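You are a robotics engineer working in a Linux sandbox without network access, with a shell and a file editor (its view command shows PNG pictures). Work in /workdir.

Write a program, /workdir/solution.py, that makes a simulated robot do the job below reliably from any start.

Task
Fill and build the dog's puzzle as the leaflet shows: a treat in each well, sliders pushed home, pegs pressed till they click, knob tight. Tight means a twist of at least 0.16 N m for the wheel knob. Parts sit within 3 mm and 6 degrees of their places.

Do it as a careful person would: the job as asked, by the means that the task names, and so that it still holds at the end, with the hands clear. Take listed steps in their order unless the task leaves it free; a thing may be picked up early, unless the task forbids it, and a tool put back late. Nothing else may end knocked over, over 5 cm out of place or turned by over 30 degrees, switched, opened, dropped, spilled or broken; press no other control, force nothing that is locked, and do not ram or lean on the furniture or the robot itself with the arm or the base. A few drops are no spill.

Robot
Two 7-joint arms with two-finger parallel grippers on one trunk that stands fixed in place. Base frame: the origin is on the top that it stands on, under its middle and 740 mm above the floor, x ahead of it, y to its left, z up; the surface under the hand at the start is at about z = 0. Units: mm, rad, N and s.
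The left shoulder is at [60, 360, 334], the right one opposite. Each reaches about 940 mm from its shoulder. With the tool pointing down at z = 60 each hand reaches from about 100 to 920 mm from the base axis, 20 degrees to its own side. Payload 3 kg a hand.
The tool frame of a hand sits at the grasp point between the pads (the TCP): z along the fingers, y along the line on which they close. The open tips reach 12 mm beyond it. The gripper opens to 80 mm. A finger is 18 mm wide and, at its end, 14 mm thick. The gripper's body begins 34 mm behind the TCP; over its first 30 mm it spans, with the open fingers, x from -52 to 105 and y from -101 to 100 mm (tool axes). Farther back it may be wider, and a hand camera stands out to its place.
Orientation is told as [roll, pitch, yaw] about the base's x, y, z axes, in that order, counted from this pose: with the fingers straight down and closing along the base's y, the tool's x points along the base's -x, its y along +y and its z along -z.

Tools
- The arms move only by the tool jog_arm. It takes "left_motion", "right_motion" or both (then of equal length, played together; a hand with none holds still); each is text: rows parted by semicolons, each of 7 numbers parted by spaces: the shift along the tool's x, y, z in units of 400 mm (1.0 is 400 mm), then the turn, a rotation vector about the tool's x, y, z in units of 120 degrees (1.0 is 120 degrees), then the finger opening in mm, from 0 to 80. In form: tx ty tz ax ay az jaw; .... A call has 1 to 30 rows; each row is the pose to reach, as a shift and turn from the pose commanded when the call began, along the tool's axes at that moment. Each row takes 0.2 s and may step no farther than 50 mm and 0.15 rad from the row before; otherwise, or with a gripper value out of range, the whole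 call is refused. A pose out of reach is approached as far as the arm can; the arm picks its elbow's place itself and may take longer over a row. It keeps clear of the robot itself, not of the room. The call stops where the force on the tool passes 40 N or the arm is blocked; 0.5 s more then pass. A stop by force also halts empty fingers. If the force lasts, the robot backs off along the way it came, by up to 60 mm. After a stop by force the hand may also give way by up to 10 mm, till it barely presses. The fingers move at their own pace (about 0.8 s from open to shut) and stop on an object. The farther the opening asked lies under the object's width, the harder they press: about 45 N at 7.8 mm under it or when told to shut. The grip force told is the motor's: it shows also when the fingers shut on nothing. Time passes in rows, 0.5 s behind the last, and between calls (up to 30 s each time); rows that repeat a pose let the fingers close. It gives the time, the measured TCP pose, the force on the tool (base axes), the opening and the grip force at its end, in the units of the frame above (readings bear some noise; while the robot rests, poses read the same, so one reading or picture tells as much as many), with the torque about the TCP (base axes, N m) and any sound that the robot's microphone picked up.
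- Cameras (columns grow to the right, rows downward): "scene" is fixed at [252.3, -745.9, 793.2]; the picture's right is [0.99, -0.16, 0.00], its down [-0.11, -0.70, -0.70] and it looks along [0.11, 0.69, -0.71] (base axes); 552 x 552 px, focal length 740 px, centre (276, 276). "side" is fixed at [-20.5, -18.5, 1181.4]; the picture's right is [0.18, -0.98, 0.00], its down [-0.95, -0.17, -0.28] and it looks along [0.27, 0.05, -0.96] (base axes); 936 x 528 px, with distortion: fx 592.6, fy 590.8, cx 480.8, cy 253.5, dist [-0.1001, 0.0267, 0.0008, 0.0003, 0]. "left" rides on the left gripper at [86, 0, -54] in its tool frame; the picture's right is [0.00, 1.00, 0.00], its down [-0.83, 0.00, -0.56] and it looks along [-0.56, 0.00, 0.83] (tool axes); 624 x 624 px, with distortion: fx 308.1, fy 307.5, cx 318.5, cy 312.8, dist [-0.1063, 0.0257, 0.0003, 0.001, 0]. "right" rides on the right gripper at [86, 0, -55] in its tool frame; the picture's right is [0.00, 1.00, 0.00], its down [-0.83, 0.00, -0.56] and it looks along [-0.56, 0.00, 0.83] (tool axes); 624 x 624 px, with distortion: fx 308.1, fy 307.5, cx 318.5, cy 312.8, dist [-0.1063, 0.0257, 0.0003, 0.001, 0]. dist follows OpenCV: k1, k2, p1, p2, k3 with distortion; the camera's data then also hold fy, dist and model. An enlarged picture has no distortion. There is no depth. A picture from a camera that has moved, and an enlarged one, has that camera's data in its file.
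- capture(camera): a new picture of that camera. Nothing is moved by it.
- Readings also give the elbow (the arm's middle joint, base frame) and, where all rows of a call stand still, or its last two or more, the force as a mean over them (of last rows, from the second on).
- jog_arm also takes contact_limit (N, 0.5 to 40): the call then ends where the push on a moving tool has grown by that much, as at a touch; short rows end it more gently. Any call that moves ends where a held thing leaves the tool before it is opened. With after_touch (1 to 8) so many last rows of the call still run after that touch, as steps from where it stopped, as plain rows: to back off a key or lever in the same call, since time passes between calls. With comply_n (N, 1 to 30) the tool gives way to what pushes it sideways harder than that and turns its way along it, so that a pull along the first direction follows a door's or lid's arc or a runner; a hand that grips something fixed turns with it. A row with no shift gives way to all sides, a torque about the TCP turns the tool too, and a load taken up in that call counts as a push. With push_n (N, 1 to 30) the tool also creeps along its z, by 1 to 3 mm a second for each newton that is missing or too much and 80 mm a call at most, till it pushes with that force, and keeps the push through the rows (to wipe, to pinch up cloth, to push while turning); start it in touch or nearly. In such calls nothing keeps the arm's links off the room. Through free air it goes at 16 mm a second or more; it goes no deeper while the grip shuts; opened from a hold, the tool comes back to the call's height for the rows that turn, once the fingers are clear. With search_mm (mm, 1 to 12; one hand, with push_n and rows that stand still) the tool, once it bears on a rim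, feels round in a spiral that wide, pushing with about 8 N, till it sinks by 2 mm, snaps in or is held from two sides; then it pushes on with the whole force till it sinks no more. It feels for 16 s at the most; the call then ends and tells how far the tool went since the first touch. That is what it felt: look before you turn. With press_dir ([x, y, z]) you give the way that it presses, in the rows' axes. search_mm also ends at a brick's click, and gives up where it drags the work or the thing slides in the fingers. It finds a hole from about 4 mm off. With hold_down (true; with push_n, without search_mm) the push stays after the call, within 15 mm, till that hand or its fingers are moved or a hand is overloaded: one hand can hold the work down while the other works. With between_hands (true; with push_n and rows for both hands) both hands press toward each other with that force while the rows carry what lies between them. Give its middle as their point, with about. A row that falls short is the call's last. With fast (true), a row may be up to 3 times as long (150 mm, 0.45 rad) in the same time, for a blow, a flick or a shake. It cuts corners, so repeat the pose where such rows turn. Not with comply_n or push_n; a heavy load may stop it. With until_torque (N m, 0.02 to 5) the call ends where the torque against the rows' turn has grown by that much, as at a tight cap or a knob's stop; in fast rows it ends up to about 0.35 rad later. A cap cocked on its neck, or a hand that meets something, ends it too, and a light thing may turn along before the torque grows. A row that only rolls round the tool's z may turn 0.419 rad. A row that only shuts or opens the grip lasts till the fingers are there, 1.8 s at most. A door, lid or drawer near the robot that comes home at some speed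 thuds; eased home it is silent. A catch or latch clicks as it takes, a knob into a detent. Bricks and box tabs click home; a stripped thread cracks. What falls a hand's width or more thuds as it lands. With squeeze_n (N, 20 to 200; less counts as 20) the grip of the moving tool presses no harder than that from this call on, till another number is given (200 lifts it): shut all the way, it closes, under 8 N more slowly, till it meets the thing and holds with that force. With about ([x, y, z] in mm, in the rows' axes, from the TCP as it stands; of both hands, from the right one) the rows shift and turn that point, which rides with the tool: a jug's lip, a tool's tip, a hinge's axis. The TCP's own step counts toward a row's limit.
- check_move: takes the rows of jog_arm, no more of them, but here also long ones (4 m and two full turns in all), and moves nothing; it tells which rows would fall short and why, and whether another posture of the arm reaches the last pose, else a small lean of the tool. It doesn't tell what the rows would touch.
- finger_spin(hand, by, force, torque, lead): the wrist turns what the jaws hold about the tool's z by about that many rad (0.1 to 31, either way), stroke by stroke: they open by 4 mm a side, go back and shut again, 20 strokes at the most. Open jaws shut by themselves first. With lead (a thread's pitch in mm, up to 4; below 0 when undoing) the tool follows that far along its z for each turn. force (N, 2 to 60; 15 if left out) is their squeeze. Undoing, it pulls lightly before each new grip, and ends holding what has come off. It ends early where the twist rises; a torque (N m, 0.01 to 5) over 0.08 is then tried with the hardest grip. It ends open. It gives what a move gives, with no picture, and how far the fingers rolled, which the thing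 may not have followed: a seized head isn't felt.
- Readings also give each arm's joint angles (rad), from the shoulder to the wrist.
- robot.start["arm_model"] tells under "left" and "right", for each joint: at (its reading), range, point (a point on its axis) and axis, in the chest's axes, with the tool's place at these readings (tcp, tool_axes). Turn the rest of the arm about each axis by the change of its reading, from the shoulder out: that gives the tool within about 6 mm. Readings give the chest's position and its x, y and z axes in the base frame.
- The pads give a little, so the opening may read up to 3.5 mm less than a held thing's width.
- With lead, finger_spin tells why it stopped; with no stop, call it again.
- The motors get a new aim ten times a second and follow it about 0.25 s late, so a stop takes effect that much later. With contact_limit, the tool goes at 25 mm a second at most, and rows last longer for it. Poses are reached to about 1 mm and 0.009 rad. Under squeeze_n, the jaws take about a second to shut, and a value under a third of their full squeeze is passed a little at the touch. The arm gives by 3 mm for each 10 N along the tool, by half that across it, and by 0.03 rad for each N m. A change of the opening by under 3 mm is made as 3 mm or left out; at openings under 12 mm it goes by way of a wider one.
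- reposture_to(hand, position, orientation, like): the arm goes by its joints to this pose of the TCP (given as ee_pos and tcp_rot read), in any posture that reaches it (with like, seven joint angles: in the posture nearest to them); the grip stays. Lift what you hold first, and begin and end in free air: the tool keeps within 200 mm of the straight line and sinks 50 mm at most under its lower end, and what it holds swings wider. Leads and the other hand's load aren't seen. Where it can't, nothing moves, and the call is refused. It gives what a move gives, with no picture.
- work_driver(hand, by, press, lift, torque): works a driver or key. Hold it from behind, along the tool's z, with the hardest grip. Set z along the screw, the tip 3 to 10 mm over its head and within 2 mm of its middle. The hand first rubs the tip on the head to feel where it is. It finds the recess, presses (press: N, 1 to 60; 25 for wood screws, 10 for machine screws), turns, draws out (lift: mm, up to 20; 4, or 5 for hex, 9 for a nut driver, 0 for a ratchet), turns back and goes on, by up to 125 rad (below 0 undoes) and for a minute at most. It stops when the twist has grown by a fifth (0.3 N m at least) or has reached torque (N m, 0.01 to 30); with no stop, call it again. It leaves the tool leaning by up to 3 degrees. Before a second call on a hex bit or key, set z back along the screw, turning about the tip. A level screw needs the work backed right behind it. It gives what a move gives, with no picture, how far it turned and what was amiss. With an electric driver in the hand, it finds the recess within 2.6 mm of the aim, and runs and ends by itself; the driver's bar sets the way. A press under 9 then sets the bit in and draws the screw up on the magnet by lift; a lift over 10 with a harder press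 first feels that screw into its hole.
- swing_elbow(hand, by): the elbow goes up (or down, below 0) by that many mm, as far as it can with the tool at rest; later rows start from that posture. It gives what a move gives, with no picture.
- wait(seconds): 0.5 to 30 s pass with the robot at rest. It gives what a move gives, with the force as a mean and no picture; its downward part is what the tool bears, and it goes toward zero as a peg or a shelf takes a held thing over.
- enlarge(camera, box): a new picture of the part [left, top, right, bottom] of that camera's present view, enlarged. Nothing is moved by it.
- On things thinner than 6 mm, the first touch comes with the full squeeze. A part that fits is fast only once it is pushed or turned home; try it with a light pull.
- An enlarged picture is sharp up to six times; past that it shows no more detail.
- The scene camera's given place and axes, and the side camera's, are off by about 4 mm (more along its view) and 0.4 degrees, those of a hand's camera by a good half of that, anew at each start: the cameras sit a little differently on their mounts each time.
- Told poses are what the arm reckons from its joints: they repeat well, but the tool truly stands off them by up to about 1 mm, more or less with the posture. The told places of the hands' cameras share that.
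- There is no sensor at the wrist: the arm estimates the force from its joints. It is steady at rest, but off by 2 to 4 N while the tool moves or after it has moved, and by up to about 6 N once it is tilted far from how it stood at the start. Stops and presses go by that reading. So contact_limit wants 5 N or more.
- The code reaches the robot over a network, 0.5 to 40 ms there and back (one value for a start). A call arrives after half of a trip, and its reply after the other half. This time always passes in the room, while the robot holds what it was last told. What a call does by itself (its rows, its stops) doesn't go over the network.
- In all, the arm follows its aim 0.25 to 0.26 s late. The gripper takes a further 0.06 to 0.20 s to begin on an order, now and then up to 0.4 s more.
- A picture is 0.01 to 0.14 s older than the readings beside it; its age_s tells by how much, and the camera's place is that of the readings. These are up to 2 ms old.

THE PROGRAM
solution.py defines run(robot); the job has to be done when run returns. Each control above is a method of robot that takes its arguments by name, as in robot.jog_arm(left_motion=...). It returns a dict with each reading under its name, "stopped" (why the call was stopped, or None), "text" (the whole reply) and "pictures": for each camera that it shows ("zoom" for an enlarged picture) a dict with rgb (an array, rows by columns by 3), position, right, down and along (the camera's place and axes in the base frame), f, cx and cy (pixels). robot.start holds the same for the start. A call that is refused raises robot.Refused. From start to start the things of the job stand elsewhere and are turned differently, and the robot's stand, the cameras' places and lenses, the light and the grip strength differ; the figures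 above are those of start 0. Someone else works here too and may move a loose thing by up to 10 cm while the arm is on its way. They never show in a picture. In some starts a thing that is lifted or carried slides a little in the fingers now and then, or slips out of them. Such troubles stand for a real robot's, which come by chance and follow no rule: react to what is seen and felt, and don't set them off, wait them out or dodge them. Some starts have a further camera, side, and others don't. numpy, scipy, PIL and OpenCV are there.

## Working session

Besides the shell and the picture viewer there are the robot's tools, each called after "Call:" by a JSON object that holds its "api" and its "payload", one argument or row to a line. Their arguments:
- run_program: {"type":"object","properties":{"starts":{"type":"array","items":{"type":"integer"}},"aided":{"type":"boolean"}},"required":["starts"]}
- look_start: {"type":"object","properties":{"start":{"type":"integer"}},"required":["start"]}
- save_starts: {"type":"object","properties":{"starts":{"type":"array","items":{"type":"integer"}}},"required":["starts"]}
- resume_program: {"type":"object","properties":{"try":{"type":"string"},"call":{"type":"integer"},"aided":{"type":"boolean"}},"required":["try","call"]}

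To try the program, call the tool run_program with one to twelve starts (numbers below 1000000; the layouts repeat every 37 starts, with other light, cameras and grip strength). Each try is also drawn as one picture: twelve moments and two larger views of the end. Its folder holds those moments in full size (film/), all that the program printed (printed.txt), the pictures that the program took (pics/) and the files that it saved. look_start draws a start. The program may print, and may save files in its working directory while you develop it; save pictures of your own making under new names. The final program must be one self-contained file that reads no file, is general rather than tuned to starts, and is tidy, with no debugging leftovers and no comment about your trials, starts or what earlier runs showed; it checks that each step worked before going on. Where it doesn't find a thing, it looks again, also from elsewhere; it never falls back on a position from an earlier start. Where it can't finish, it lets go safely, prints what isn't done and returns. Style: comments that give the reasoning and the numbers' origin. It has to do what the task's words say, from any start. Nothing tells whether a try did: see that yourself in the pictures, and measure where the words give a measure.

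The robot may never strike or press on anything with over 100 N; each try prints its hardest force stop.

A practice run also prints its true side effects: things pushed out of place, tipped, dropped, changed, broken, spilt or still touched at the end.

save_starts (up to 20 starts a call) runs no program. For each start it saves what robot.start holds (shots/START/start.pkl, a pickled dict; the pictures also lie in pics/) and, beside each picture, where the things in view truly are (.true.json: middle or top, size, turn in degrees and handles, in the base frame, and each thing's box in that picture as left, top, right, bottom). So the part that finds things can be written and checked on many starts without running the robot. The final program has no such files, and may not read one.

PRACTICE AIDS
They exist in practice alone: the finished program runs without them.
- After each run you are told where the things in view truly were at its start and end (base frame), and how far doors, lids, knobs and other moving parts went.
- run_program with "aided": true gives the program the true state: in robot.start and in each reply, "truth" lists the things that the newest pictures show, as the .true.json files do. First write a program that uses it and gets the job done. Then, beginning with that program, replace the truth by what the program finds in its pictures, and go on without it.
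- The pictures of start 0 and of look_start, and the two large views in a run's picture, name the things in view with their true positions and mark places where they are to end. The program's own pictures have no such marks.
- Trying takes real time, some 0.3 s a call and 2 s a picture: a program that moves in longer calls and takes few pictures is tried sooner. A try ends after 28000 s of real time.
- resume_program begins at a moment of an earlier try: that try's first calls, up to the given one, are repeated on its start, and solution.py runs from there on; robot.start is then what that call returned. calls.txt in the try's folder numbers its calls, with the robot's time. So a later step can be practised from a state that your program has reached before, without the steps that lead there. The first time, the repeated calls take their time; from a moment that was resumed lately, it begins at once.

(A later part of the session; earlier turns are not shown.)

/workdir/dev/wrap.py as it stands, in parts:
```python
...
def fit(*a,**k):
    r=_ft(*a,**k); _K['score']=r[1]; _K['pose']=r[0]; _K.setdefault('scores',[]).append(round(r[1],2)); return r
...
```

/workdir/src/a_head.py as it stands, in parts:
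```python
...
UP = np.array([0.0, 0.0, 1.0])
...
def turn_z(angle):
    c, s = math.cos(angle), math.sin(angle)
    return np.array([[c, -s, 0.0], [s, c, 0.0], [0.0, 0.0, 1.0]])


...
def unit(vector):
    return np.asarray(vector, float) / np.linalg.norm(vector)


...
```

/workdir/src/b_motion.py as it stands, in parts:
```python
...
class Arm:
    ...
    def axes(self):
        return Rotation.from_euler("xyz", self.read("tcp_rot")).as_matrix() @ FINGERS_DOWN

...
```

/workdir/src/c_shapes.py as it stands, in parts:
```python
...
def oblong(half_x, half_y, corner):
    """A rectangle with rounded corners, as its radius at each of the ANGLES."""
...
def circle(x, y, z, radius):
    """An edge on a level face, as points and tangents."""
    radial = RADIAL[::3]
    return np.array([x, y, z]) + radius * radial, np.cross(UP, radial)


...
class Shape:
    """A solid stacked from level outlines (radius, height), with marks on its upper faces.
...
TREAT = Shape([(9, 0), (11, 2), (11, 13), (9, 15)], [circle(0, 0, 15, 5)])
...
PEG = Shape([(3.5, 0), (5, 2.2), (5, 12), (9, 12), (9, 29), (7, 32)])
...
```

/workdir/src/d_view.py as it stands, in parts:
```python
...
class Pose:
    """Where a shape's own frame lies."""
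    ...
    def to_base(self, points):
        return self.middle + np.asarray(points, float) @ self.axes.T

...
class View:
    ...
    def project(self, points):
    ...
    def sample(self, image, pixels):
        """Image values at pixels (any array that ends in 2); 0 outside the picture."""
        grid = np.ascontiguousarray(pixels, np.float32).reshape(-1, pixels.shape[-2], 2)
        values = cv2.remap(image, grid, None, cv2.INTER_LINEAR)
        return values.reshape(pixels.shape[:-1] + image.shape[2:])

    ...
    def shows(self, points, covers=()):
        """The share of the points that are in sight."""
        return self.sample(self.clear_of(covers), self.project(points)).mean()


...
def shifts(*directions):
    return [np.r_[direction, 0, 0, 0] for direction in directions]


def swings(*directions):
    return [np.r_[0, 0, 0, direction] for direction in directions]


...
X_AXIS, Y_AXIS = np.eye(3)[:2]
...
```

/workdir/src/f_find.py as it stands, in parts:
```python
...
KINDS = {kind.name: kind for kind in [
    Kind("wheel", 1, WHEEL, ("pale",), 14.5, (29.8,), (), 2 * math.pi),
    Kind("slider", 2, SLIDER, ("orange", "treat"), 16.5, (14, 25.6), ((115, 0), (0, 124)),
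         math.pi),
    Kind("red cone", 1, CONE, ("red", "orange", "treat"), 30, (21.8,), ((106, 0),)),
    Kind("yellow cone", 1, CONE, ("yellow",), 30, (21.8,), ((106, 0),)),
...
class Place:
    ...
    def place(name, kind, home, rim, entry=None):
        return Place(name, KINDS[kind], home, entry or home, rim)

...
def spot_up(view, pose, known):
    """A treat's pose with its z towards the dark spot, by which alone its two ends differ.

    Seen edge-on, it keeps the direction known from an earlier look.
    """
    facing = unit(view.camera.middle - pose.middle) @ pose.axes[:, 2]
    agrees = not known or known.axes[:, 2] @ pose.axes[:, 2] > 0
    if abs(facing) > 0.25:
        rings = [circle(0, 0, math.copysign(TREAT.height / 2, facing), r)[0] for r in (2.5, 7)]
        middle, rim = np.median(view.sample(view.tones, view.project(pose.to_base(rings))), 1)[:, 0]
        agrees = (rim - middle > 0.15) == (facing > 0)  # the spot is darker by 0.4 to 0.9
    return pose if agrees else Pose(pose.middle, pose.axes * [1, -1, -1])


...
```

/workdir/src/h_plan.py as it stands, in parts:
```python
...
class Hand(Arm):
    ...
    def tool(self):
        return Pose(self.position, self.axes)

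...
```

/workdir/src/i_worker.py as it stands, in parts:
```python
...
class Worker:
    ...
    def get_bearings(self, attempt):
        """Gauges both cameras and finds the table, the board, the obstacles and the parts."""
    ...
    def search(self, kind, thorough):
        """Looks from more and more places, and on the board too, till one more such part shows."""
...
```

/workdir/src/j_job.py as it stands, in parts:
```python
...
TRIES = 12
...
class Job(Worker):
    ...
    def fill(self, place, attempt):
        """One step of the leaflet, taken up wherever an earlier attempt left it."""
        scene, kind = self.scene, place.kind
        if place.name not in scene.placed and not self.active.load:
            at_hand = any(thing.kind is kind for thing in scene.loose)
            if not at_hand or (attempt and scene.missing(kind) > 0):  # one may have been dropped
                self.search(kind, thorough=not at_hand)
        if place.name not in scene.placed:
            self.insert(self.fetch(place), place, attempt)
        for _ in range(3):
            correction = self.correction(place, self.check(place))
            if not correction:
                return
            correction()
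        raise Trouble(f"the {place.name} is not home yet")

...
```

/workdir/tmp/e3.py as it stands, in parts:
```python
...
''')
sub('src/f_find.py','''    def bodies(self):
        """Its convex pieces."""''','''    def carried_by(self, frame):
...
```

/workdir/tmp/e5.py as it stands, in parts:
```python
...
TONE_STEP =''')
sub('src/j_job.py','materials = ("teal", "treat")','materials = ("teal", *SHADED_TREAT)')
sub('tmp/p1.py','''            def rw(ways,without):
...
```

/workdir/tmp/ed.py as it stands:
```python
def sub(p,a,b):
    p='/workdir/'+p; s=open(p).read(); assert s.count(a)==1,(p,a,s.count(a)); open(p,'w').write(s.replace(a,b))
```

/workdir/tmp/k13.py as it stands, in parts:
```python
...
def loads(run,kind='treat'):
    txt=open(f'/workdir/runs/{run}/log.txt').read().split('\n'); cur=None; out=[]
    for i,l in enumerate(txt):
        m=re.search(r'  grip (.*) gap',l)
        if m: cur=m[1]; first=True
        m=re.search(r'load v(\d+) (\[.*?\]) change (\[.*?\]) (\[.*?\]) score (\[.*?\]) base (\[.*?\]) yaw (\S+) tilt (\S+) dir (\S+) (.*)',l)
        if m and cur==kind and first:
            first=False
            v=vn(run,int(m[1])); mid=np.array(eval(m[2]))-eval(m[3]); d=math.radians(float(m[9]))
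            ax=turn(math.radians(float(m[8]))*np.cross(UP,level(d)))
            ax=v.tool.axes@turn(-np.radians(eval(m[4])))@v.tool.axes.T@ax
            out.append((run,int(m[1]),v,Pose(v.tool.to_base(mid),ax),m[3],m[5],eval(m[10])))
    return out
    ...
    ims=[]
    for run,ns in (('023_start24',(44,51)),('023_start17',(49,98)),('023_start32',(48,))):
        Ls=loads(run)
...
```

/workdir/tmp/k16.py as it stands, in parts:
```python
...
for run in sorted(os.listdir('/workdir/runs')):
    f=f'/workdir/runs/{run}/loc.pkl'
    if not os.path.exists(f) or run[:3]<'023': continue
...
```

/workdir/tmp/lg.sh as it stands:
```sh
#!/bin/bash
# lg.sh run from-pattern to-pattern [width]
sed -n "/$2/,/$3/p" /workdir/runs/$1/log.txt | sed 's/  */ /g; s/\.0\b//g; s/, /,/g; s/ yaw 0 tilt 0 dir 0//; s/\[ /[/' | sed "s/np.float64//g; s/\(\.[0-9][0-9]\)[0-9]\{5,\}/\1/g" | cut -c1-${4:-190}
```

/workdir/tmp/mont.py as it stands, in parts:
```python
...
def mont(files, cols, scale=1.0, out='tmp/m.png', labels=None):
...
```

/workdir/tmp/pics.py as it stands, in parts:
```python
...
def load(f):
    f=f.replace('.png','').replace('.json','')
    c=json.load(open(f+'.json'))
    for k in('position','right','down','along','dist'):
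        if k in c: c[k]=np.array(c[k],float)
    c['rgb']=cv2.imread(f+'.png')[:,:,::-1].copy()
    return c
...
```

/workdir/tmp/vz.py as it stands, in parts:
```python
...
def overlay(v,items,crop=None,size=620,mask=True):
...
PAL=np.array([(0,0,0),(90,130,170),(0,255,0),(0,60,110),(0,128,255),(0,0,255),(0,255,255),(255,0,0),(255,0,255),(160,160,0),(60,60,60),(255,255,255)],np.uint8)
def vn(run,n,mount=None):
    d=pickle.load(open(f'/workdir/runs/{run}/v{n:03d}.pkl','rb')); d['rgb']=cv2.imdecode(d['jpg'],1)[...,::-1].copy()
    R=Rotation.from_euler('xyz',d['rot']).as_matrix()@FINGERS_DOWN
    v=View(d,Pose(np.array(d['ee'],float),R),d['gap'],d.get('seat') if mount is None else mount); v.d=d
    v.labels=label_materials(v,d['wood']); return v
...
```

View /workdir/tmp/o.png

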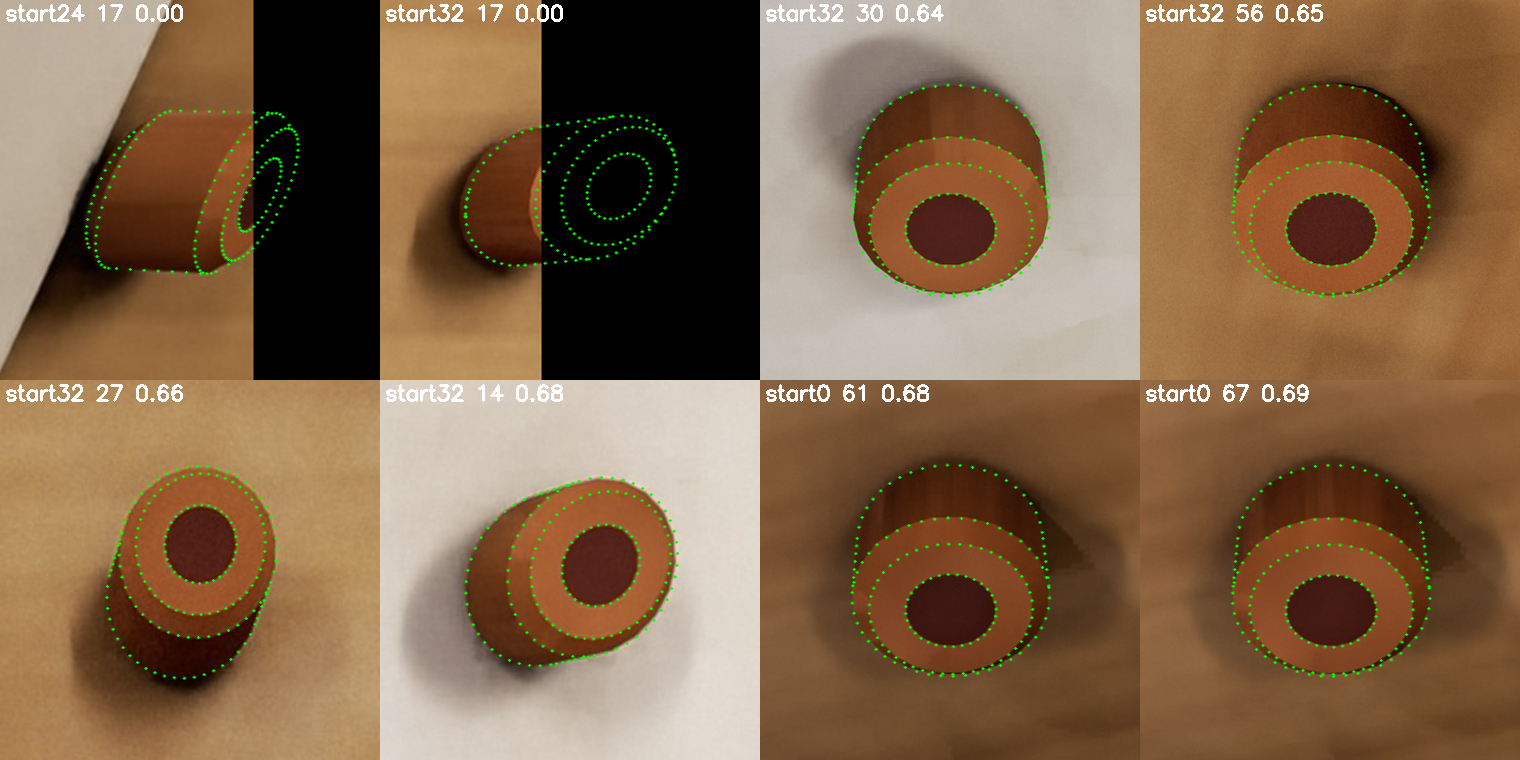

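```bash
cd /workdir/tmp; python - <<'E'
from ed import sub
sub('src/f_find.py','''    agrees = not known or known.axes[:, 2] @ pose.axes[:, 2] > 0
    if abs(facing) > 0.25:
        rings = [circle(0, 0, math.copysign(TREAT.height / 2, facing), r)[0] for r in (2.5, 7)]
        middle, rim = np.median(view.sample(view.tones, view.project(pose.to_base(rings))), 1)[:, 0]
        agrees = (rim - middle > 0.15) == (facing > 0)  # the spot is darker by 0.4 to 0.9
''','''    rings = pose.to_base([circle(0, 0, math.copysign(TREAT.height / 2, facing), radius)[0]
                          for radius in (2.5, 7)])
    agrees = not known or known.axes[:, 2] @ pose.axes[:, 2] > 0
    if abs(facing) > 0.25 and view.shows(rings) > 0.8:
        middle, rim = np.median(view.sample(view.tones, view.project(rings))[..., 0], axis=1)
        agrees = (rim - middle > 0.3) == (facing > 0)  # the spot is darker by 0.6 to 0.9
''')
sub('src/j_job.py','''        if place.name not in scene.placed and not self.active.load:
            at_hand''','''        if attempt == TRIES // 2 and not self.active.load:  # something may have been misread
            scene.loose.clear()
            self.get_bearings(1)
        if place.name not in scene.placed and not self.active.load:
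            at_hand''')
E
cd ..; grep -v '^\[' runs/023_start24/log.txt; tmp/lg.sh 023_start24 '==== knob attempt 0' '==== yellow cone attempt 0' 200 | grep -v ' board \|lower'
```

```text
first peg: the peg is no longer where it was seen
red cone: the red cone is no longer where it was seen
The puzzle is filled and built.
[212.6] ==== knob attempt 0 call 196
[212.6] plan knob [514.8,406.8,9.5] -> ((0.41),'left',None) 0.1s
[215.1] approach left [514.8,406.8,17] yaw -45 lean -0 hover 77 cost 0.16 ok q [0.2,0.3,-0.3,2.5,0.2,0.4,-1.1]
[215.1] locate v82 knob [514.8,406.8,9.5] -> [514.4,408.7,9.5] 0.79 0.97 [] 0.2s
[215.1] plan knob [514.4,408.7,9.5] -> ((0.26),'left',None) 0.1s
[220.5] grip knob gap 32.4 load [0,-0,7.5] 
[222.4] approach left [250.8,15.6,87] yaw -120 lean -0 hover 147 cost 0.24 ok q [0.8,-0.1,0.3,2.8,0,0.5,-1.1]
[222.4] load v84 [-1.2,0.1,9.1] change [-1.2,0.1,1.6] [-0,0,-0] score [0.73,0.94,0.95] base [249.6,16.1,137.9] yaw -74.9 tilt 0 dir -142 []
[225] call jog_arm left {'contact_limit': 8} stopped in row 2 (left hand): the force on the tool changed by as much as was asked; the commanded pose now lies on the row's line,as far along as the tool
[234.1] call finger_spin left {'by': 3.14,'force': 15,'torque': 0.25,'lead': 1.25} fingers rolled: 3.142 | strokes: 2 at [249.7,13.9,85.8] F [-0.2,0.6,0.1] q3 1.05
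[235.9] inspect v85 knob -> [-0.8,38,79.5] yaw -0 tilt 0 dir 0 0.71 [-0.8,38,79.5] yaw -0 tilt 0 dir 0 []
[238.6] approach left [248.9,16.6,83] yaw -165 lean -0 hover 143 cost 0.59 ok q [-1,0.2,2,2.7,-0.3,0.5,-1.6]
[306.1] call finger_spin left {'by': 31,'force': 15,'torque': 0.25,'lead': 1.25} fingers rolled: 16.93 | strokes: 6 at [250.4,16.4,78.1] F [0.1,0.1,-2.3] q3 2.36
[369.7] call finger_spin left {'by': 31,'force': 15,'torque': 0.25,'lead': 1.25} fingers rolled: 15.882 | strokes: 6 at [249.9,17,74.1] F [0.3,0.7,-1.1] q3 2.44
[393.9] call finger_spin left {'by': 31,'force': 15,'torque': 0.25,'lead': 1.25} fingers rolled: 1.484 | strokes: 3 | stopped: the twist at the wrist rose to the torque asked for at [250.2,17.1,73] F 
[395.9] inspect v88 knob -> [0.6,40,71.5] yaw -0 tilt 0 dir 0 0.8 [0.6,40,71.5] yaw -0 tilt 0 dir 0 []
[395.9] ==== first slider attempt 0 call 226
[395.9] plan slider [281.8,-319.3,13.5] yaw 43.3 tilt 0 dir 0 -> ((1.2),'left',None) 0.1s
[397.6] untwist left [0,-0.5,1.1,2.7,0.6,0.8,-2.2]
[399.1] call reposture_to left {'position': [253.05,-146.57,360.56],'orientation': [0.34,0.04,-2.95]} at [253,-146.7,361.2] F [-0.6,0.7,-0.8] q3 1.04
[400.6] call reposture_to left {'position': [219.41,-244.85,562.56],'orientation': [0.69,0.13,-3.06]} at [219.5,-245.1,563] F [-1.4,1.3,-1.5] q3 1.06
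[402.1] call reposture_to left {'position': [157.72,-263.11,778.32],'orientation': [1.03,0.25,-3.12]} at [157.5,-263.1,778.1] F [-0.9,1.3,-2.7] q3 1.07
[404.2] call reposture_to left {'position': [367.92,-131.84,842.07],'orientation': [1.14,0.22,-2.73]} at [366.7,-132.4,842.1] F [0.4,2.3,-2.1] q3 0.7
[405.4] call reposture_to left {'position': [514.41,71.19,886.23],'orientation': [1.24,0.15,-2.35]} at [513.6,71.2,885.9] F [2.5,2.3,-2.3] q3 0.38
[407.5] call reposture_to left {'position': [576.59,316.50,905.05],'orientation': [1.30,0.05,-1.98]} at [576.1,315.9,904.7] F [0.6,2.2,-0.6] q3 -0.01
[409.5] call reposture_to left {'position': [572.59,304.92,860.12],'orientation': [1.08,-0.22,-1.88]} at [572.3,304.9,860.2] F [2,1.6,-1] q3 -0.02
[410.7] call reposture_to left {'position': [561.18,302.14,814.03],'orientation': [0.78,-0.43,-1.62]} at [561.4,302.3,813.8] F [1.4,2.6,-2.4] q3 -0.02
[411.9] call reposture_to left {'position': [541.67,307.89,770.01],'orientation': [0.43,-0.50,-1.22]} at [541.1,308,770.6] F [2.9,2.8,-0.7] q3 -0.02
[413.1] call reposture_to left {'position': [514.40,320.79,730.98],'orientation': [0.13,-0.41,-0.78]} at [514.1,321.7,730.7] F [2.2,2.3,0.1] q3 -0.01
[414.2] call reposture_to left {'position': [480.14,338.82,699.42],'orientation': [-0.01,-0.20,-0.39]} at [480.3,338.6,699.8] F [-0.1,1.2,-1] q3 -0.01
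[415.4] call reposture_to left {'position': [440.07,359.47,677.16],'orientation': [-0.00,0.01,-0.00]} at [439.9,359.5,677.6] F [-0.3,-1.2,1.3] q3 -0.01
[415.4] untwisted [0,-0.3,-0,1.5,-0,2,-0]
[418.4] approach left [282.9,-318.3,24.4] yaw 43 lean 15 hover 84.42 cost 0.79 ok q [0.9,0.8,0.3,1.6,0,0.7,1.9]
[418.4] locate v91 slider [281.8,-319.3,13.5] -> [280,-320.6,13.5] yaw 42.9 tilt 0 dir 0 0.78 0.98 [([280,-321,14],-137,0)] 0.3s
[418.4] plan slider [280,-320.6,13.5] yaw 42.9 tilt 0 dir 0 -> ((0.7),'left',None) 0.0s
[423.7] grip slider gap 25.2 load [-1.4,0,11.1] 
[425.7] approach left [129.9,-61.7,55.6] yaw -3 lean 15 hover 115.61 cost 0.37 ok q [0.4,0.2,0.9,2.6,0.2,0.5,1.1]
[425.7] load v93 [-4,0.5,13.1] change [-2.5,0.5,2] [0,3.1,-0] score [0.63,0.7,0.76] base [130,-61.5,101] yaw -2.6 tilt 3 dir -0 [([128,-62,104],177,0)]
[428.3] call jog_arm left {'contact_limit': 8} stopped in row 3 (left hand): the force on the tool changed by as much as was asked; the commanded pose now lies on the row's line,as far along as the to
[435.9] call jog_arm left {'push_n': 8,'search_mm': 3.5,'press_dir': [-0.20,8.47e-20,0.97]} the left tool went since the first touch: [1.1,-0.9,-6.7] | stopped in row 2 (left hand): it sank and bears 
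[437.7] inspect v94 first slider -> [-118.3,-45.6,44.5] yaw -0 tilt 0 dir 0 0.76 [-118.3,-45.6,44.5] yaw -0 tilt 0 dir 0 [([-118.2,-46.1,45],179.9,0)]
[438.9] approach left [125.6,-94.3,60.4] yaw -3 lean 30 hover 120.39 cost 0.52 ok q [0.4,0.4,0.9,2.4,0.3,0.7,0.9]
[449.8] inspect v97 first slider -> [-116.4,63.4,44.5] yaw -0.1 tilt 0 dir 0 0.58 [-116.4,63.4,44.5] yaw -0.1 tilt 0 dir 0 [([-117.4,61.7,45],180,0)]
[449.8] ==== second slider attempt 0 call 266
[449.8] plan slider [435.3,-442.6,13.5] yaw -1.6 tilt 0 dir 0 -> ((0.67),'right',None) 0.0s
[455.3] approach right [435.3,-442.6,22.5] yaw -2 lean -0 hover 82.5 cost 0.62 ok q [-0.5,0.1,0.2,2.8,-0.1,0.3,-0.1]
[455.3] locate v100 slider [435.3,-442.6,13.5] -> [434.7,-443.9,13.5] yaw -2.6 tilt 0 dir 0 0.62 0.98 [([434,-444,14],178,0)] 0.5s
[455.3] plan slider [434.7,-443.9,13.5] yaw -2.6 tilt 0 dir 0 -> ((0.18),'right',None) 0.1s
[460.6] grip slider gap 25.2 load [-0.4,-0,8.4] 
[462.4] approach right [362.1,-73.8,52.9] yaw -3 lean -0 hover 112.9 cost 0 ok q [-0.1,0.1,0.8,2.7,-0.2,0.4,1]
[462.4] load v102 [-2.4,1.1,10.5] change [-1.9,1.1,2.1] [0,-0,0] score [0.7,0.76,0.78] base [365.6,-72.8,104.3] yaw -3.2 tilt 0 dir -124 [([363,-74,106],177,0)]
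[465.1] call jog_arm right {'contact_limit': 8} stopped in row 3 (right hand): the force on the tool changed by as much as was asked; the commanded pose now lies on the row's line,as far along as the 
[469.3] call jog_arm right {'push_n': 8,'search_mm': 3.5,'press_dir': [-0.00,-6.99e-20,0.99]} the right tool went since the first touch: [2.4,-0.1,-6.8] | stopped in row 2 (right hand): it sank and be
[471.1] inspect v103 second slider -> [118.5,-46.9,44.5] yaw 0.3 tilt 0 dir 0 0.69 [118.5,-46.9,44.5] yaw 0.3 tilt 0 dir 0 [([118.6,-47.1,45],179.8,0)]
[472.8] approach right [361.8,-108.5,57.5] yaw -3 lean -0 hover 117.5 cost 0.06 ok q [-0.2,0,0.8,2.8,-0,0.4,0.8]
[484.5] inspect v106 second slider -> [118.3,62.8,44.5] yaw 1.1 tilt 0 dir 0 0.67 [118.3,62.8,44.5] yaw 1.1 tilt 0 dir 0 [([118.2,62.4,45],179.9,0)]
[484.5] ==== first peg attempt 0 call 294
[484.5] plan peg [536.7,-128.3,9] yaw -110.5 tilt 90 dir 159 -> ((5.44),'left',None) 2.4s
[489.9] approach left [521.7,-122.7,16] yaw 159 lean 50 hover 76.01 cost 2.79 REFUSED q [-0.9,-0.4,-0,2.4,-0,1.1,0]
[489.9] plan peg [536.7,-128.3,9] yaw -110.5 tilt 90 dir 159 -> ((5.77),'right',None) 1.6s
[489.9] approach right [521.7,-122.7,20.2] yaw 159 lean 55 hover 80.24 cost 3.29 REFUSED q [-0.8,-0.4,-0.1,2.4,-0,1.1,0]
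[489.9] plan peg [536.7,-128.3,9] yaw -110.5 tilt 90 dir 159 -> ((6.82),'left',([498,66,0.5],1.57,1.30)) 1.9s
[497] approach left [527.3,-124.8,15] yaw -21 lean -0 hover 75 cost 0.5 ok q [0.4,0.8,0.5,1.7,-0.5,0.8,0.8]
[497] locate v109 peg [536.7,-128.3,9] -> [535.6,-128.5,9] yaw -110.5 tilt 90 dir 160 0.9 0.99 [] 0.2s
[497] plan peg [535.6,-128.5,9] yaw -110.5 tilt 90 dir 160 -> ((6.03),'left',([498,66,0.5],1.57,1.04)) 2.4s
[504.4] grip peg gap 16.8 load [-9.8,0,6] 
[504.4] set_down
[506.8] approach left [502.9,74.5,15.5] yaw -120 lean -0 hover 75.55 cost 0 ok q [-0.3,0.6,0.8,2.2,-0.8,0.6,-1]
[506.8] load v111 [-10,0.1,5.8] change [-0.2,0.1,-0.3] [-0,-0,-0] score [0.92,0.92,0.94] base [497.2,65.8,69.6] yaw 149.9 tilt 90 dir 60 []
[511.1] locate v113 peg [498.6,65.6,9.1] -> None 0.2s
first peg: the peg is no longer where it was seen
[512.6] ==== first peg attempt 1 call 312
[512.6] search peg False
[514] call swing_elbow left {'by': 22.16} at [503.3,74.5,159.6] F [-1.3,1.4,-1.8] q3 0.69
[515.5] locate v117 peg [495,75,16] -> [496.3,68.7,9] yaw 150.1 tilt 90 dir 60 0.84 0.88 [] 0.1s
[515.5] plan peg [496.3,68.7,9] yaw 150.1 tilt 90 dir 60 -> ((4.44),'left',None) 1.9s
[520.5] approach left [504.3,82.5,16.4] yaw 60 lean 50 hover 76.38 cost 1.73 ok q [-0.3,0.6,0.7,2.2,0.7,0.8,0.8]
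[520.5] locate v119 peg [496.3,68.7,9] -> [496.9,67.6,9] yaw 149.8 tilt 90 dir 60 0.95 0.98 [] 0.2s
[520.5] plan peg [496.9,67.6,9] yaw 149.8 tilt 90 dir 60 -> ((4.25),'left',None) 3.1s
[528.7] grip peg gap 16.5 load [4.7,-0,16.3] 
[528.7] approach left [131.1,-30.6,56.5] yaw 105 lean -40 hover 116.52 cost 2.81 REFUSED q [-0.3,0.6,0.7,2.2,0.7,0.8,0.8]
[528.7] approach left [135.3,-27.4,57.4] yaw 150 lean -40 hover 117.38 cost 2.88 REFUSED q [-0.3,0.6,0.7,2.2,0.7,0.8,0.8]
[532.6] approach left [133.5,-19.8,57.4] yaw -135 lean -37 hover 117.4 cost 3.67 ok q [-0.4,0.6,1.4,2.9,-0,0,-1.4]
[532.6] load v121 [5.2,-0,16.8] change [0.5,-0,0.5] [0,0,0] score [0.94,0.94,0.94] base [128.6,-24.5,101.2] yaw -45.1 tilt 4 dir -134 []
[535.2] call swing_elbow left {'by': 71.59} at [133.6,-20.4,116.7] F [-1.8,-1.1,-0.4] q3 1.52
[536.6] approach left [135.2,-25.4,57.7] yaw 180 lean -37 hover 117.75 cost 2.92 ok q [0,0.3,1.1,2.6,0.5,0.8,-2.4]
[536.6] load v123 [5.1,-0.1,16.8] change [-0,-0.1,-0] [0,0,0] score [0.92,0.92,0.92] base [128.5,-25.2,101.4] yaw -90.1 tilt 4 dir 180 []
[538] approach left [133.7,-21.3,57.7] yaw -135 lean -37 hover 117.7 cost 3.62 ok q [-0.2,0.1,1.5,2.8,1.4,0.4,-2.4]
[538] load v125 [5.3,0.1,16.9] change [0.1,0.2,0.1] [-0,-0,-0] score [0.93,0.93,0.93] base [130.5,-25.3,100.7] yaw -45 tilt 3 dir -132 []
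[550.1] call jog_arm left {'push_n': 8,'search_mm': 3.5,'press_dir': [0.59,5.62e-18,0.80]} the left tool went since the first touch: [-0.7,1.1,-4] | stopped in row 2 (left hand): it sank and bears aga
[554.2] approach left [130.4,-24.3,78] yaw -60 lean 17 hover 138 cost 0.3 ok q [0.5,0.1,0.8,2.6,0.1,0.8,0.3]
[554.2] inspect v126 first peg -> [-118.7,-7.1,41] 0.79 [-118.7,-7.1,41] yaw 0 tilt 0 dir 0 []
[555.9] approach left [124.8,-20.2,72.9] yaw -45 lean 15 hover 132.92 cost 0.54 ok q [0.5,0,0.8,2.6,0.2,0.7,0.4]
[561.1] call jog_arm left {} heard: snap at [125.9,-21.6,65.2] F [0,-0.6,16.2] q3 0.69
[562.3] inspect v129 first peg -> [-117.7,-7.6,35] 0.86 [-117.7,-7.6,35] yaw 0 tilt 0 dir 0 []
[562.3] ==== second peg attempt 0 call 352
[562.3] plan peg [487.9,-34.3,9] yaw -94.1 tilt 90 dir 176 -> ((4.64),'left',([498,30,0.5],1.57,1.04)) 3.6s
[567.9] approach left [477.9,-33.6,15] yaw -4 lean -0 hover 75 cost 0.18 ok q [0.4,0.5,0.3,2.1,-0.3,0.6,0.9]
[567.9] locate v132 peg [487.9,-34.3,9] -> [487.8,-34.6,9] yaw -94.1 tilt 90 dir 176 0.9 0.99 [] 0.2s
[567.9] plan peg [487.8,-34.6,9] yaw -94.1 tilt 90 dir 176 -> ((4.53),'left',([498,30,0.5],1.57,1.04)) 3.1s
[576.1] grip peg gap 16.8 load [-10.1,-0,6.3] 
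[576.1] set_down
[578.3] approach left [503.1,38.8,15.8] yaw -120 lean -0 hover 75.78 cost 0 ok q [-0.1,0.6,0.6,2.2,-0.6,0.6,-1]
[578.3] load v134 [-9.9,-0.4,6.5] change [0.2,-0.4,0.3] [0,-0,0] score [0.91,0.92,0.92] base [497.9,30.1,69.2] yaw 150.5 tilt 90 dir 60 []
[582.8] locate v136 peg [498,30.2,9] -> [501.8,28.7,9] yaw 149.6 tilt 90 dir 60 0.89 0.75 [] 0.3s
[582.8] plan peg [501.8,28.7,9] yaw 149.6 tilt 90 dir 60 -> ((2.68),'left',None) 0.1s
[584.5] approach left [509.1,41.3,16.2] yaw -120 lean -28 hover 76.22 cost 1.43 ok q [-0.5,0.8,1,2.2,-0.3,0.5,-1.5]
[584.5] locate v138 peg [501.8,28.7,9] -> [502,28.9,9] yaw 149.5 tilt 90 dir 60 0.92 0.57 [] 0.3s
[584.5] plan peg [502,28.9,9] yaw 149.5 tilt 90 dir 60 -> ((2.5),'left',None) 0.1s
[589.7] grip peg gap 16.5 load [-10.1,-0,13.4] 
[591.4] call swing_elbow left {'by': 63.28} at [509.7,41.5,86.4] F [-0.5,-0.6,0.1] q3 0.48
[593.9] approach left [371.7,-38.2,56.2] yaw -15 lean 62 hover 116.22 cost 1.08 ok q [0.7,0.8,-0,1.6,0.4,1.8,0.3]
[593.9] load v140 [-10.1,0.1,13.5] change [0,0.1,0] [-0,0,0] score [0.96,0.96,0.96] base [365.1,-36.4,101.1] yaw -105 tilt 0 dir -54 []
[599] inspect v141 second peg -> [118.1,-7.6,41] 0.87 [118.1,-7.6,41] yaw 0 tilt 0 dir 0 []
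[600.9] approach left [364.1,-37.6,71] yaw -30 lean -0 hover 131 cost 0 ok q [1,0.2,-0.1,2.4,0,0.5,0.4]
[605.3] call jog_arm left {} heard: snap at [365.1,-36.4,64] F [-3.3,2.3,10.4] q3 -0.09
[606.4] inspect v144 second peg -> [118.9,-8.4,35] 0.86 [118.9,-8.4,35] yaw 0 tilt 0 dir 0 []
[606.4] ==== red cone attempt 0 call 393
[606.4] plan red cone [387.5,-285.3,20.5] -> ((0.16),'left',None) 0.1s
[608.2] approach left [387.5,-285.3,36] yaw -45 lean -0 hover 96 cost 0.15 ok q [1.1,0.8,-0,1.4,0,0.9,0.3]
[608.2] locate v147 red cone [387.5,-285.3,20.5] -> None 0.3s
red cone: the red cone is no longer where it was seen
[609.6] ==== red cone attempt 1 call 397
[609.6] search red cone True
[609.6] locate v149 red cone [327,-216,20.5] -> [330.8,-214.8,20.5] 0.81 0.98 [([331,-216,21],65,0)] 0.2s
[609.6] plan red cone [330.8,-214.8,20.5] -> ((0.16),'left',None) 0.1s
[611.3] approach left [330.8,-214.8,36] yaw -45 lean -0 hover 96 cost 0.15 ok q [1.1,0.6,0,1.9,0,0.7,0.3]
[611.3] locate v151 red cone [330.8,-214.8,20.5] -> [331.2,-214.8,20.5] 0.83 0.98 [([331,-216,21],65,0)] 0.1s
[611.3] plan red cone [331.2,-214.8,20.5] -> ((0.18),'left',None) 0.1s
[612.3] approach left [331.2,-214.8,36] yaw -30 lean -0 hover 96 cost 0.18 ok q [1.2,0.6,-0,1.9,0,0.7,0.6]
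[612.3] locate v153 red cone [331.2,-214.8,20.5] -> [331.1,-215,20.5] 0.83 0.98 [([331,-216,21],65,0)] 0.1s
[612.3] plan red cone [331.1,-215,20.5] -> ((0.01),'left',None) 0.1s
[617.3] grip red cone gap 21.3 load [-0.2,0,16] 
[618.8] approach left [190.2,-84.6,60.5] yaw -45 lean -0 hover 120.5 cost 0 ok q [1.3,0.2,0,2.5,-0,0.5,0.5]
[618.8] load v155 [-0.2,0.1,15.9] change [-0.1,0.1,-0.1] [-0,0,0] score [0.84,0.84,0.84] base [190.7,-85.3,104.8] yaw -15 tilt 0 dir -180 [([191,-86,105],50,0)]
[623.6] inspect v156 red cone -> [-54.1,-64,44.5] 0.85 [-54.1,-64,44.5] yaw 0 tilt 0 dir 0 [([-54.1,-64.9,45],53,0)]
[623.6] ==== yellow cone attempt 0 call 418
[663.6] ==== knob attempt 0 call 459
[663.6] inspect v174 knob -> [-0.2,40.4,71.5] 0.82 [-0.2,40.4,71.5] yaw 0 tilt 0 dir 0 []
[663.6] ==== first slider attempt 0 call 461
[663.6] inspect v176 first slider -> [-118.5,62.5,44.5] yaw 0.3 tilt 0 dir 0 0.6 [-118.5,62.5,44.5] yaw 0.3 tilt 0 dir 0 [([-117.1,62.3,45],179.9,0)]
[663.6] ==== second slider attempt 0 call 463
[663.6] inspect v178 second slider -> [118.1,63,44.5] yaw -0.2 tilt 0 dir 0 0.66 [118.1,63,44.5] yaw -0.2 tilt 0 dir 0 [([119.2,62.1,45],179.9,0)]
[663.6] ==== first peg attempt 0 call 465
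[663.6] inspect v180 first peg -> [-117.5,-8.2,35] 0.93 [-117.5,-8.2,35] yaw 0 tilt 0 dir 0 []
[663.6] ==== second peg attempt 0 call 467
[665.9] approach left [364.3,-36.8,72] yaw -30 lean 17 hover 132 cost 0.3 ok q [0.5,0.3,0.4,2.2,-0,0.9,0.4]
[665.9] inspect v182 second peg -> [119.1,-8.6,35] 0.87 [119.1,-8.6,35] yaw 0 tilt 0 dir 0 []
[665.9] ==== red cone attempt 0 call 470
[665.9] inspect v184 red cone -> [-53.7,-64.2,44.5] 0.74 [-53.7,-64.2,44.5] yaw 0 tilt 0 dir 0 [([-54.6,-64.7,45],52.8,0)]
[665.9] ==== yellow cone attempt 0 call 472
```

```bash
cd /workdir/tmp; cat > k17.py <<'E'
from k13 import *
ims=[]
for k in ('slider','knob'):
  for run in ('023_start24','023_start32','023_start17'):
    for r,n,v,p,ch,sc,tr in loads(run,k):
        if k=='slider':
            l=[x for x in open(f'/workdir/runs/{run}/log.txt') if f'load v{n} ' in x][0]; p.axes=p.axes@turn_z(math.radians(float(re.search(r'base .*? yaw (\S+)',l)[1])))
        im=overlay(v,[(KINDS[k].shape,p)],1.25,520,False); cv2.putText(im,f'{n} {ch} {sc}',(5,20),0,0.7,(255,255,255),2); ims.append(im)
mont(ims[:4]+ims[6:8],3,1,'o.png')
run='023_start24'; L={x[0]:x for x in pickle.load(open(f'/workdir/runs/{run}/loc.pkl','rb'))}
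ims=[]
for n in (113,136,138):
    v=vn(run,n); ims+=[overlay(v,[(PEG,Pose(*(L[n][5] or L[n][4])))],None,400,False)]
for n in (113,136,138): ims+=[cv2.resize(PAL[vn(run,n).labels],(400,400))]
mont(ims,3,1,'o2.png')
E
python k17.py
```

```text
(no output)
```

View /workdir/tmp/o.png

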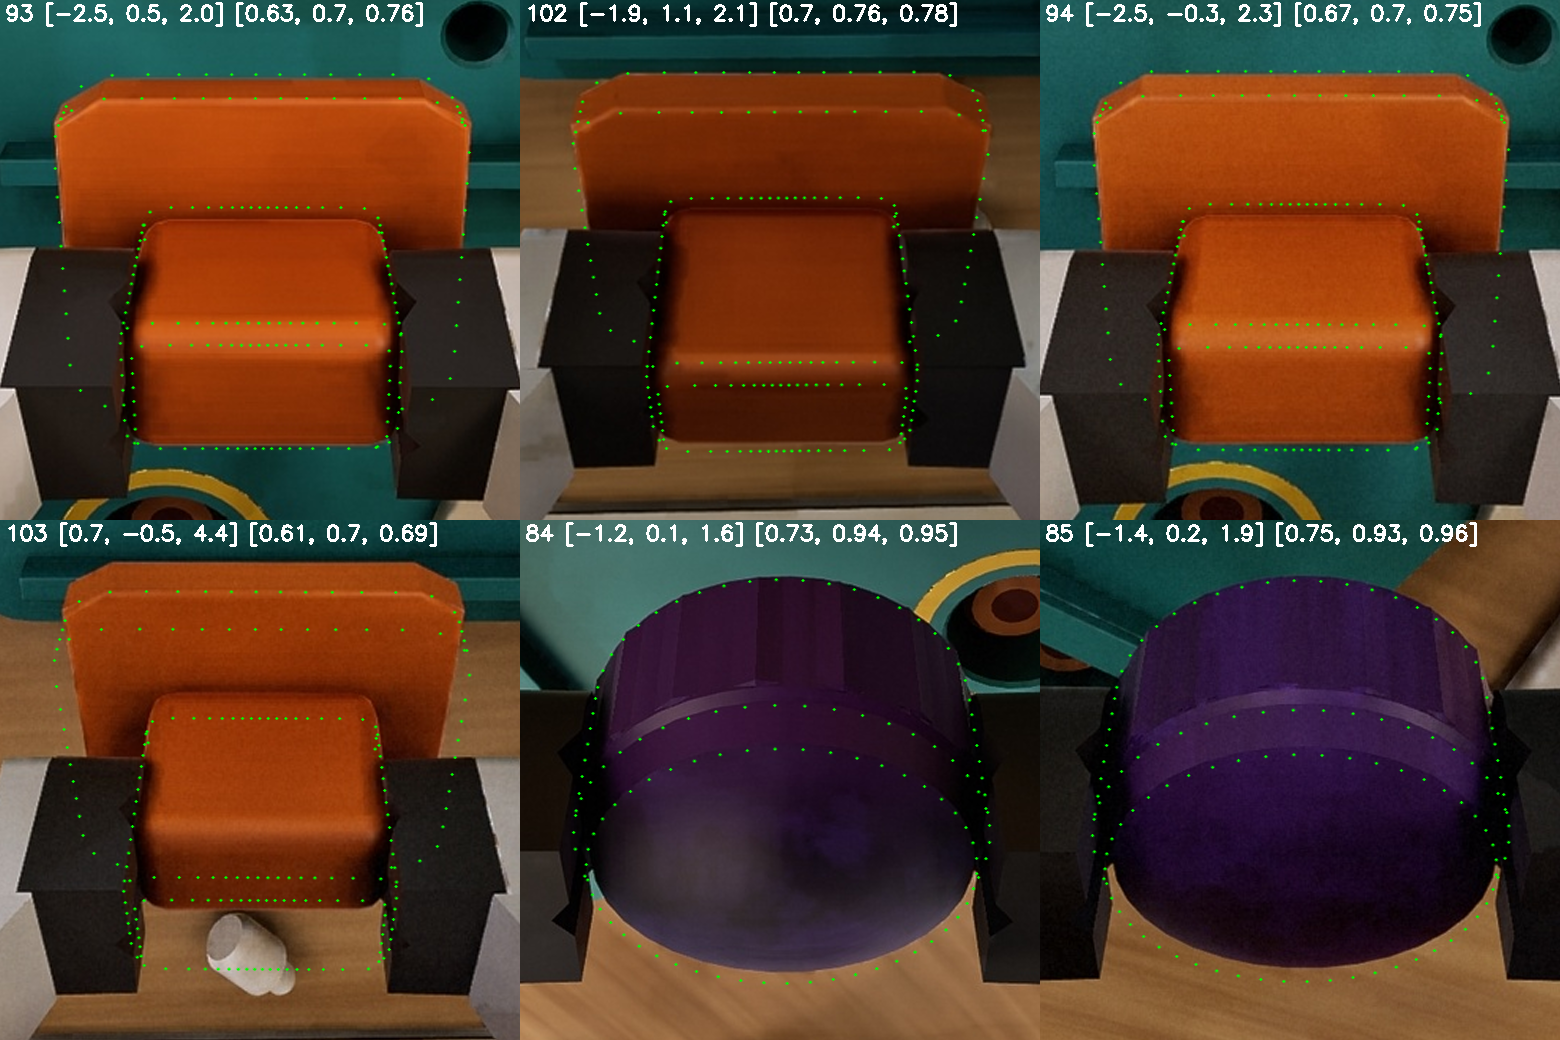

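View /workdir/tmp/o2.png

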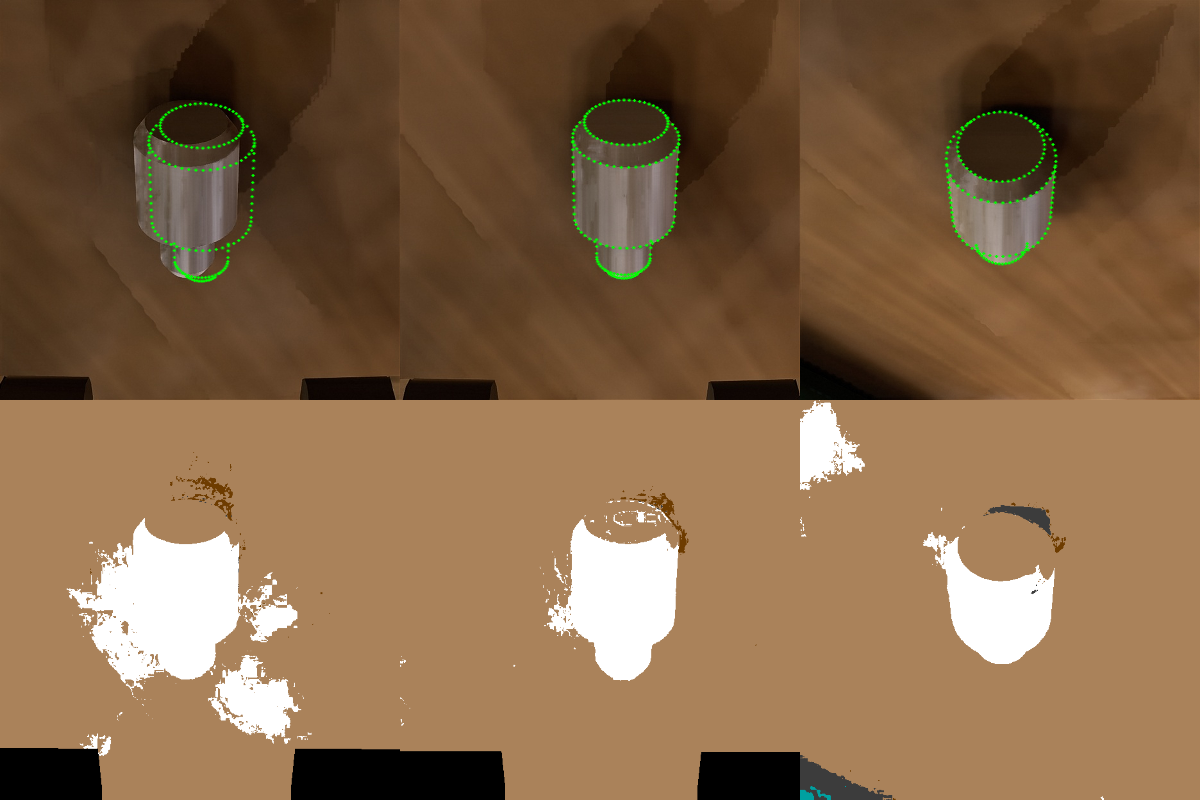

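```bash
cd /workdir/tmp; cat > k18.py <<'E'
from k13 import *
def data(kinds):
    out=[]
    for run in ('023_start24','023_start32','023_start17'):
        for k in kinds:
            for r,n,v,p,ch,sc,tr in loads(run,k):
                l=[x for x in open(f'/workdir/runs/{run}/log.txt') if f'load v{n} ' in x][0]
                if KINDS[k].period: p.axes=p.axes@turn_z(math.radians(float(re.search(r'base .*? yaw (\S+)',l)[1])))
                c=np.array(eval(ch)); y=v.tool.axes[:,1]; sight=unit(p.middle-v.camera.middle)
                if abs((v.tool.axes@c)@np.cross(y,sight))>1.6: print('slid',run,n,ch); continue
                out.append((n,v,p,True))
        for n,k,g,fl,kn,res in pickle.load(open(f'/workdir/runs/{run}/loc.pkl','rb')):
            if k in kinds and res and kn: out.append((n,vn(run,n),Pose(*res),False))
    return out
def ev(D,make,x,H0,verbose=False):
    T=make(x); sc=[]
    for n,v,p,held in D:
        p=Pose(p.middle+(T.height-H0)/2*p.axes[:,2]*(p.axes[2,2]>0.9),p.axes)
        fr=shifts(2*X_AXIS,2*Y_AXIS)+(swings(0.03*UP) if T.radii.std(1).max()>0.1 or T.window is not None else [])
        if held: y=v.tool.axes[:,1]; sight=unit(p.middle-v.camera.middle); fr=shifts(2*np.cross(y,sight),0.4*y)
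        p1,s1=fit([v],T,p,fr,(1.5,)); sc.append(s1)
        if verbose and held:
            p2,s2=fit([v],T,p1,fr+shifts(3*sight),(5,1.5)); print(n,'%.2f %.2f depth %.1f'%(s1,s2,(p2.middle-p.middle)@sight),(v.tool.axes.T@(p1.middle-p.middle)).round(1))
    return np.mean(sc)
def opt(kinds,make,x):
    D=data(kinds); H0=KINDS[kinds[0]].shape.height; x=np.array(x,float); best=ev(D,make,x,H0); print(kinds,len(D),best)
    for step in (0.6,0.3,0.3,0.15):
        for i in range(len(x)):
            for s in (step,-step):
                ok=False
                while True:
                    t=x.copy(); t[i]+=s
                    try: e=ev(D,make,t,H0)
                    except Exception: break
                    if e>best+0.002: best,x,ok=e,t,True
                    else: break
                if ok: break
    print(x.round(2),best); ev(D,make,x,H0,True)
if sys.argv[1]=='a':
    opt(['slider'],lambda x:Shape([(oblong(x[0],x[1],x[2]),0),(oblong(x[0],x[1],x[2]),x[3]),(oblong(x[4],x[5],x[6]),x[3]),(oblong(x[4],x[5],x[6]),x[7]-x[8]),(oblong(x[4]-x[9],x[5]-x[9],1),x[7])]),[20,22,5.9,6,6,12.8,2,26.5,1.5,1.2])
    opt(['knob'],lambda x:Shape([(10,0),(10,x[0]),(x[1],x[0]),(x[1],x[2]),(x[3],x[4])]),[3,16.8,15.2,15.4,18])
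else:
    opt(['red cone','yellow cone','blue cone'],lambda x:Shape([(13.5,0),(13.5,x[0]),(x[1],x[0]),(x[1],x[2]),(x[3],x[4]),(x[3],x[5]),(x[6],x[7])]),[7,19,10,10.9,25,38,7.8,41])
    opt(['wheel'],lambda x:Shape([(x[0],0),(x[0],x[1]),(x[2],x[1]),(x[2],x[3]),(x[4],x[5])],[circle(0,0,x[5],x[6])],window=circle(0,x[7],x[1],x[8])),[50.6,5.3,14.9,20.7,14,22,5.1,33.7,12.2])
E
export OMP_NUM_THREADS=1; python k18.py a > a.txt & python k18.py b > b.txt; wait; cat a.txt b.txt
```

```text
slid 023_start32 103 [0.7, -0.5, 4.4]
['slider'] 11 0.7259318700386402
[20.   22.    6.2   5.4   6.   12.95  2.   26.5   2.7   1.2 ] 0.7525453118989482
93 0.78 0.82 depth -1.8 [-0.5  0.2 -0.6]
102 0.81 0.81 depth -0.4 [0. 0. 0.]
94 0.76 0.77 depth -1.3 [-0.4 -0.  -0.5]
132 0.70 0.73 depth 1.6 [-0.3 -0.1 -0.4]
141 0.73 0.77 depth 1.6 [-0.1 -0.  -0.2]
['knob'] 6 0.7792369965967988
[ 2.4  16.8  15.8  15.25 18.  ] 0.8801558121629444
84 0.93 0.93 depth 0.4 [-0.1  0.1 -0.1]
85 0.90 0.93 depth 0.6 [0.  0.3 0. ]
123 0.91 0.93 depth 0.4 [0.2 0.2 0.3]
['red cone', 'yellow cone', 'blue cone'] 20 0.8125122831015471
[ 6.85 19.   10.6  10.9  25.   38.    7.95 41.  ] 0.8424666861254373
155 0.85 0.86 depth 0.3 [-0.1  0.1 -0.1]
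161 0.81 0.84 depth -0.8 [-0.2 -0.  -0.3]
167 0.82 0.82 depth -0.1 [-0.1  0.  -0.1]
137 0.84 0.84 depth -0.0 [-0.2 -0.2 -0.3]
143 0.84 0.85 depth -0.3 [0.5 0.4 0.6]
149 0.90 0.90 depth 0.1 [ 0. -0.  0.]
190 0.83 0.83 depth 0.3 [-0.3 -0.1 -0.4]
196 0.81 0.85 depth -0.7 [-0.1  0.1 -0.1]
204 0.72 0.84 depth 1.8 [0.5 0.  0.5]
['wheel'] 7 0.648091649115698
[51.05  5.45 15.05 20.7  14.   21.85  5.25 33.7  12.2 ] 0.7628142252182187
71 0.77 0.83 depth -0.5 [-0.2 -0.2 -0.3]
73 0.77 0.80 depth -0.3 [ 0.1 -0.   0.2]
110 0.72 0.79 depth 0.5 [0.2 0.  0.2]
```

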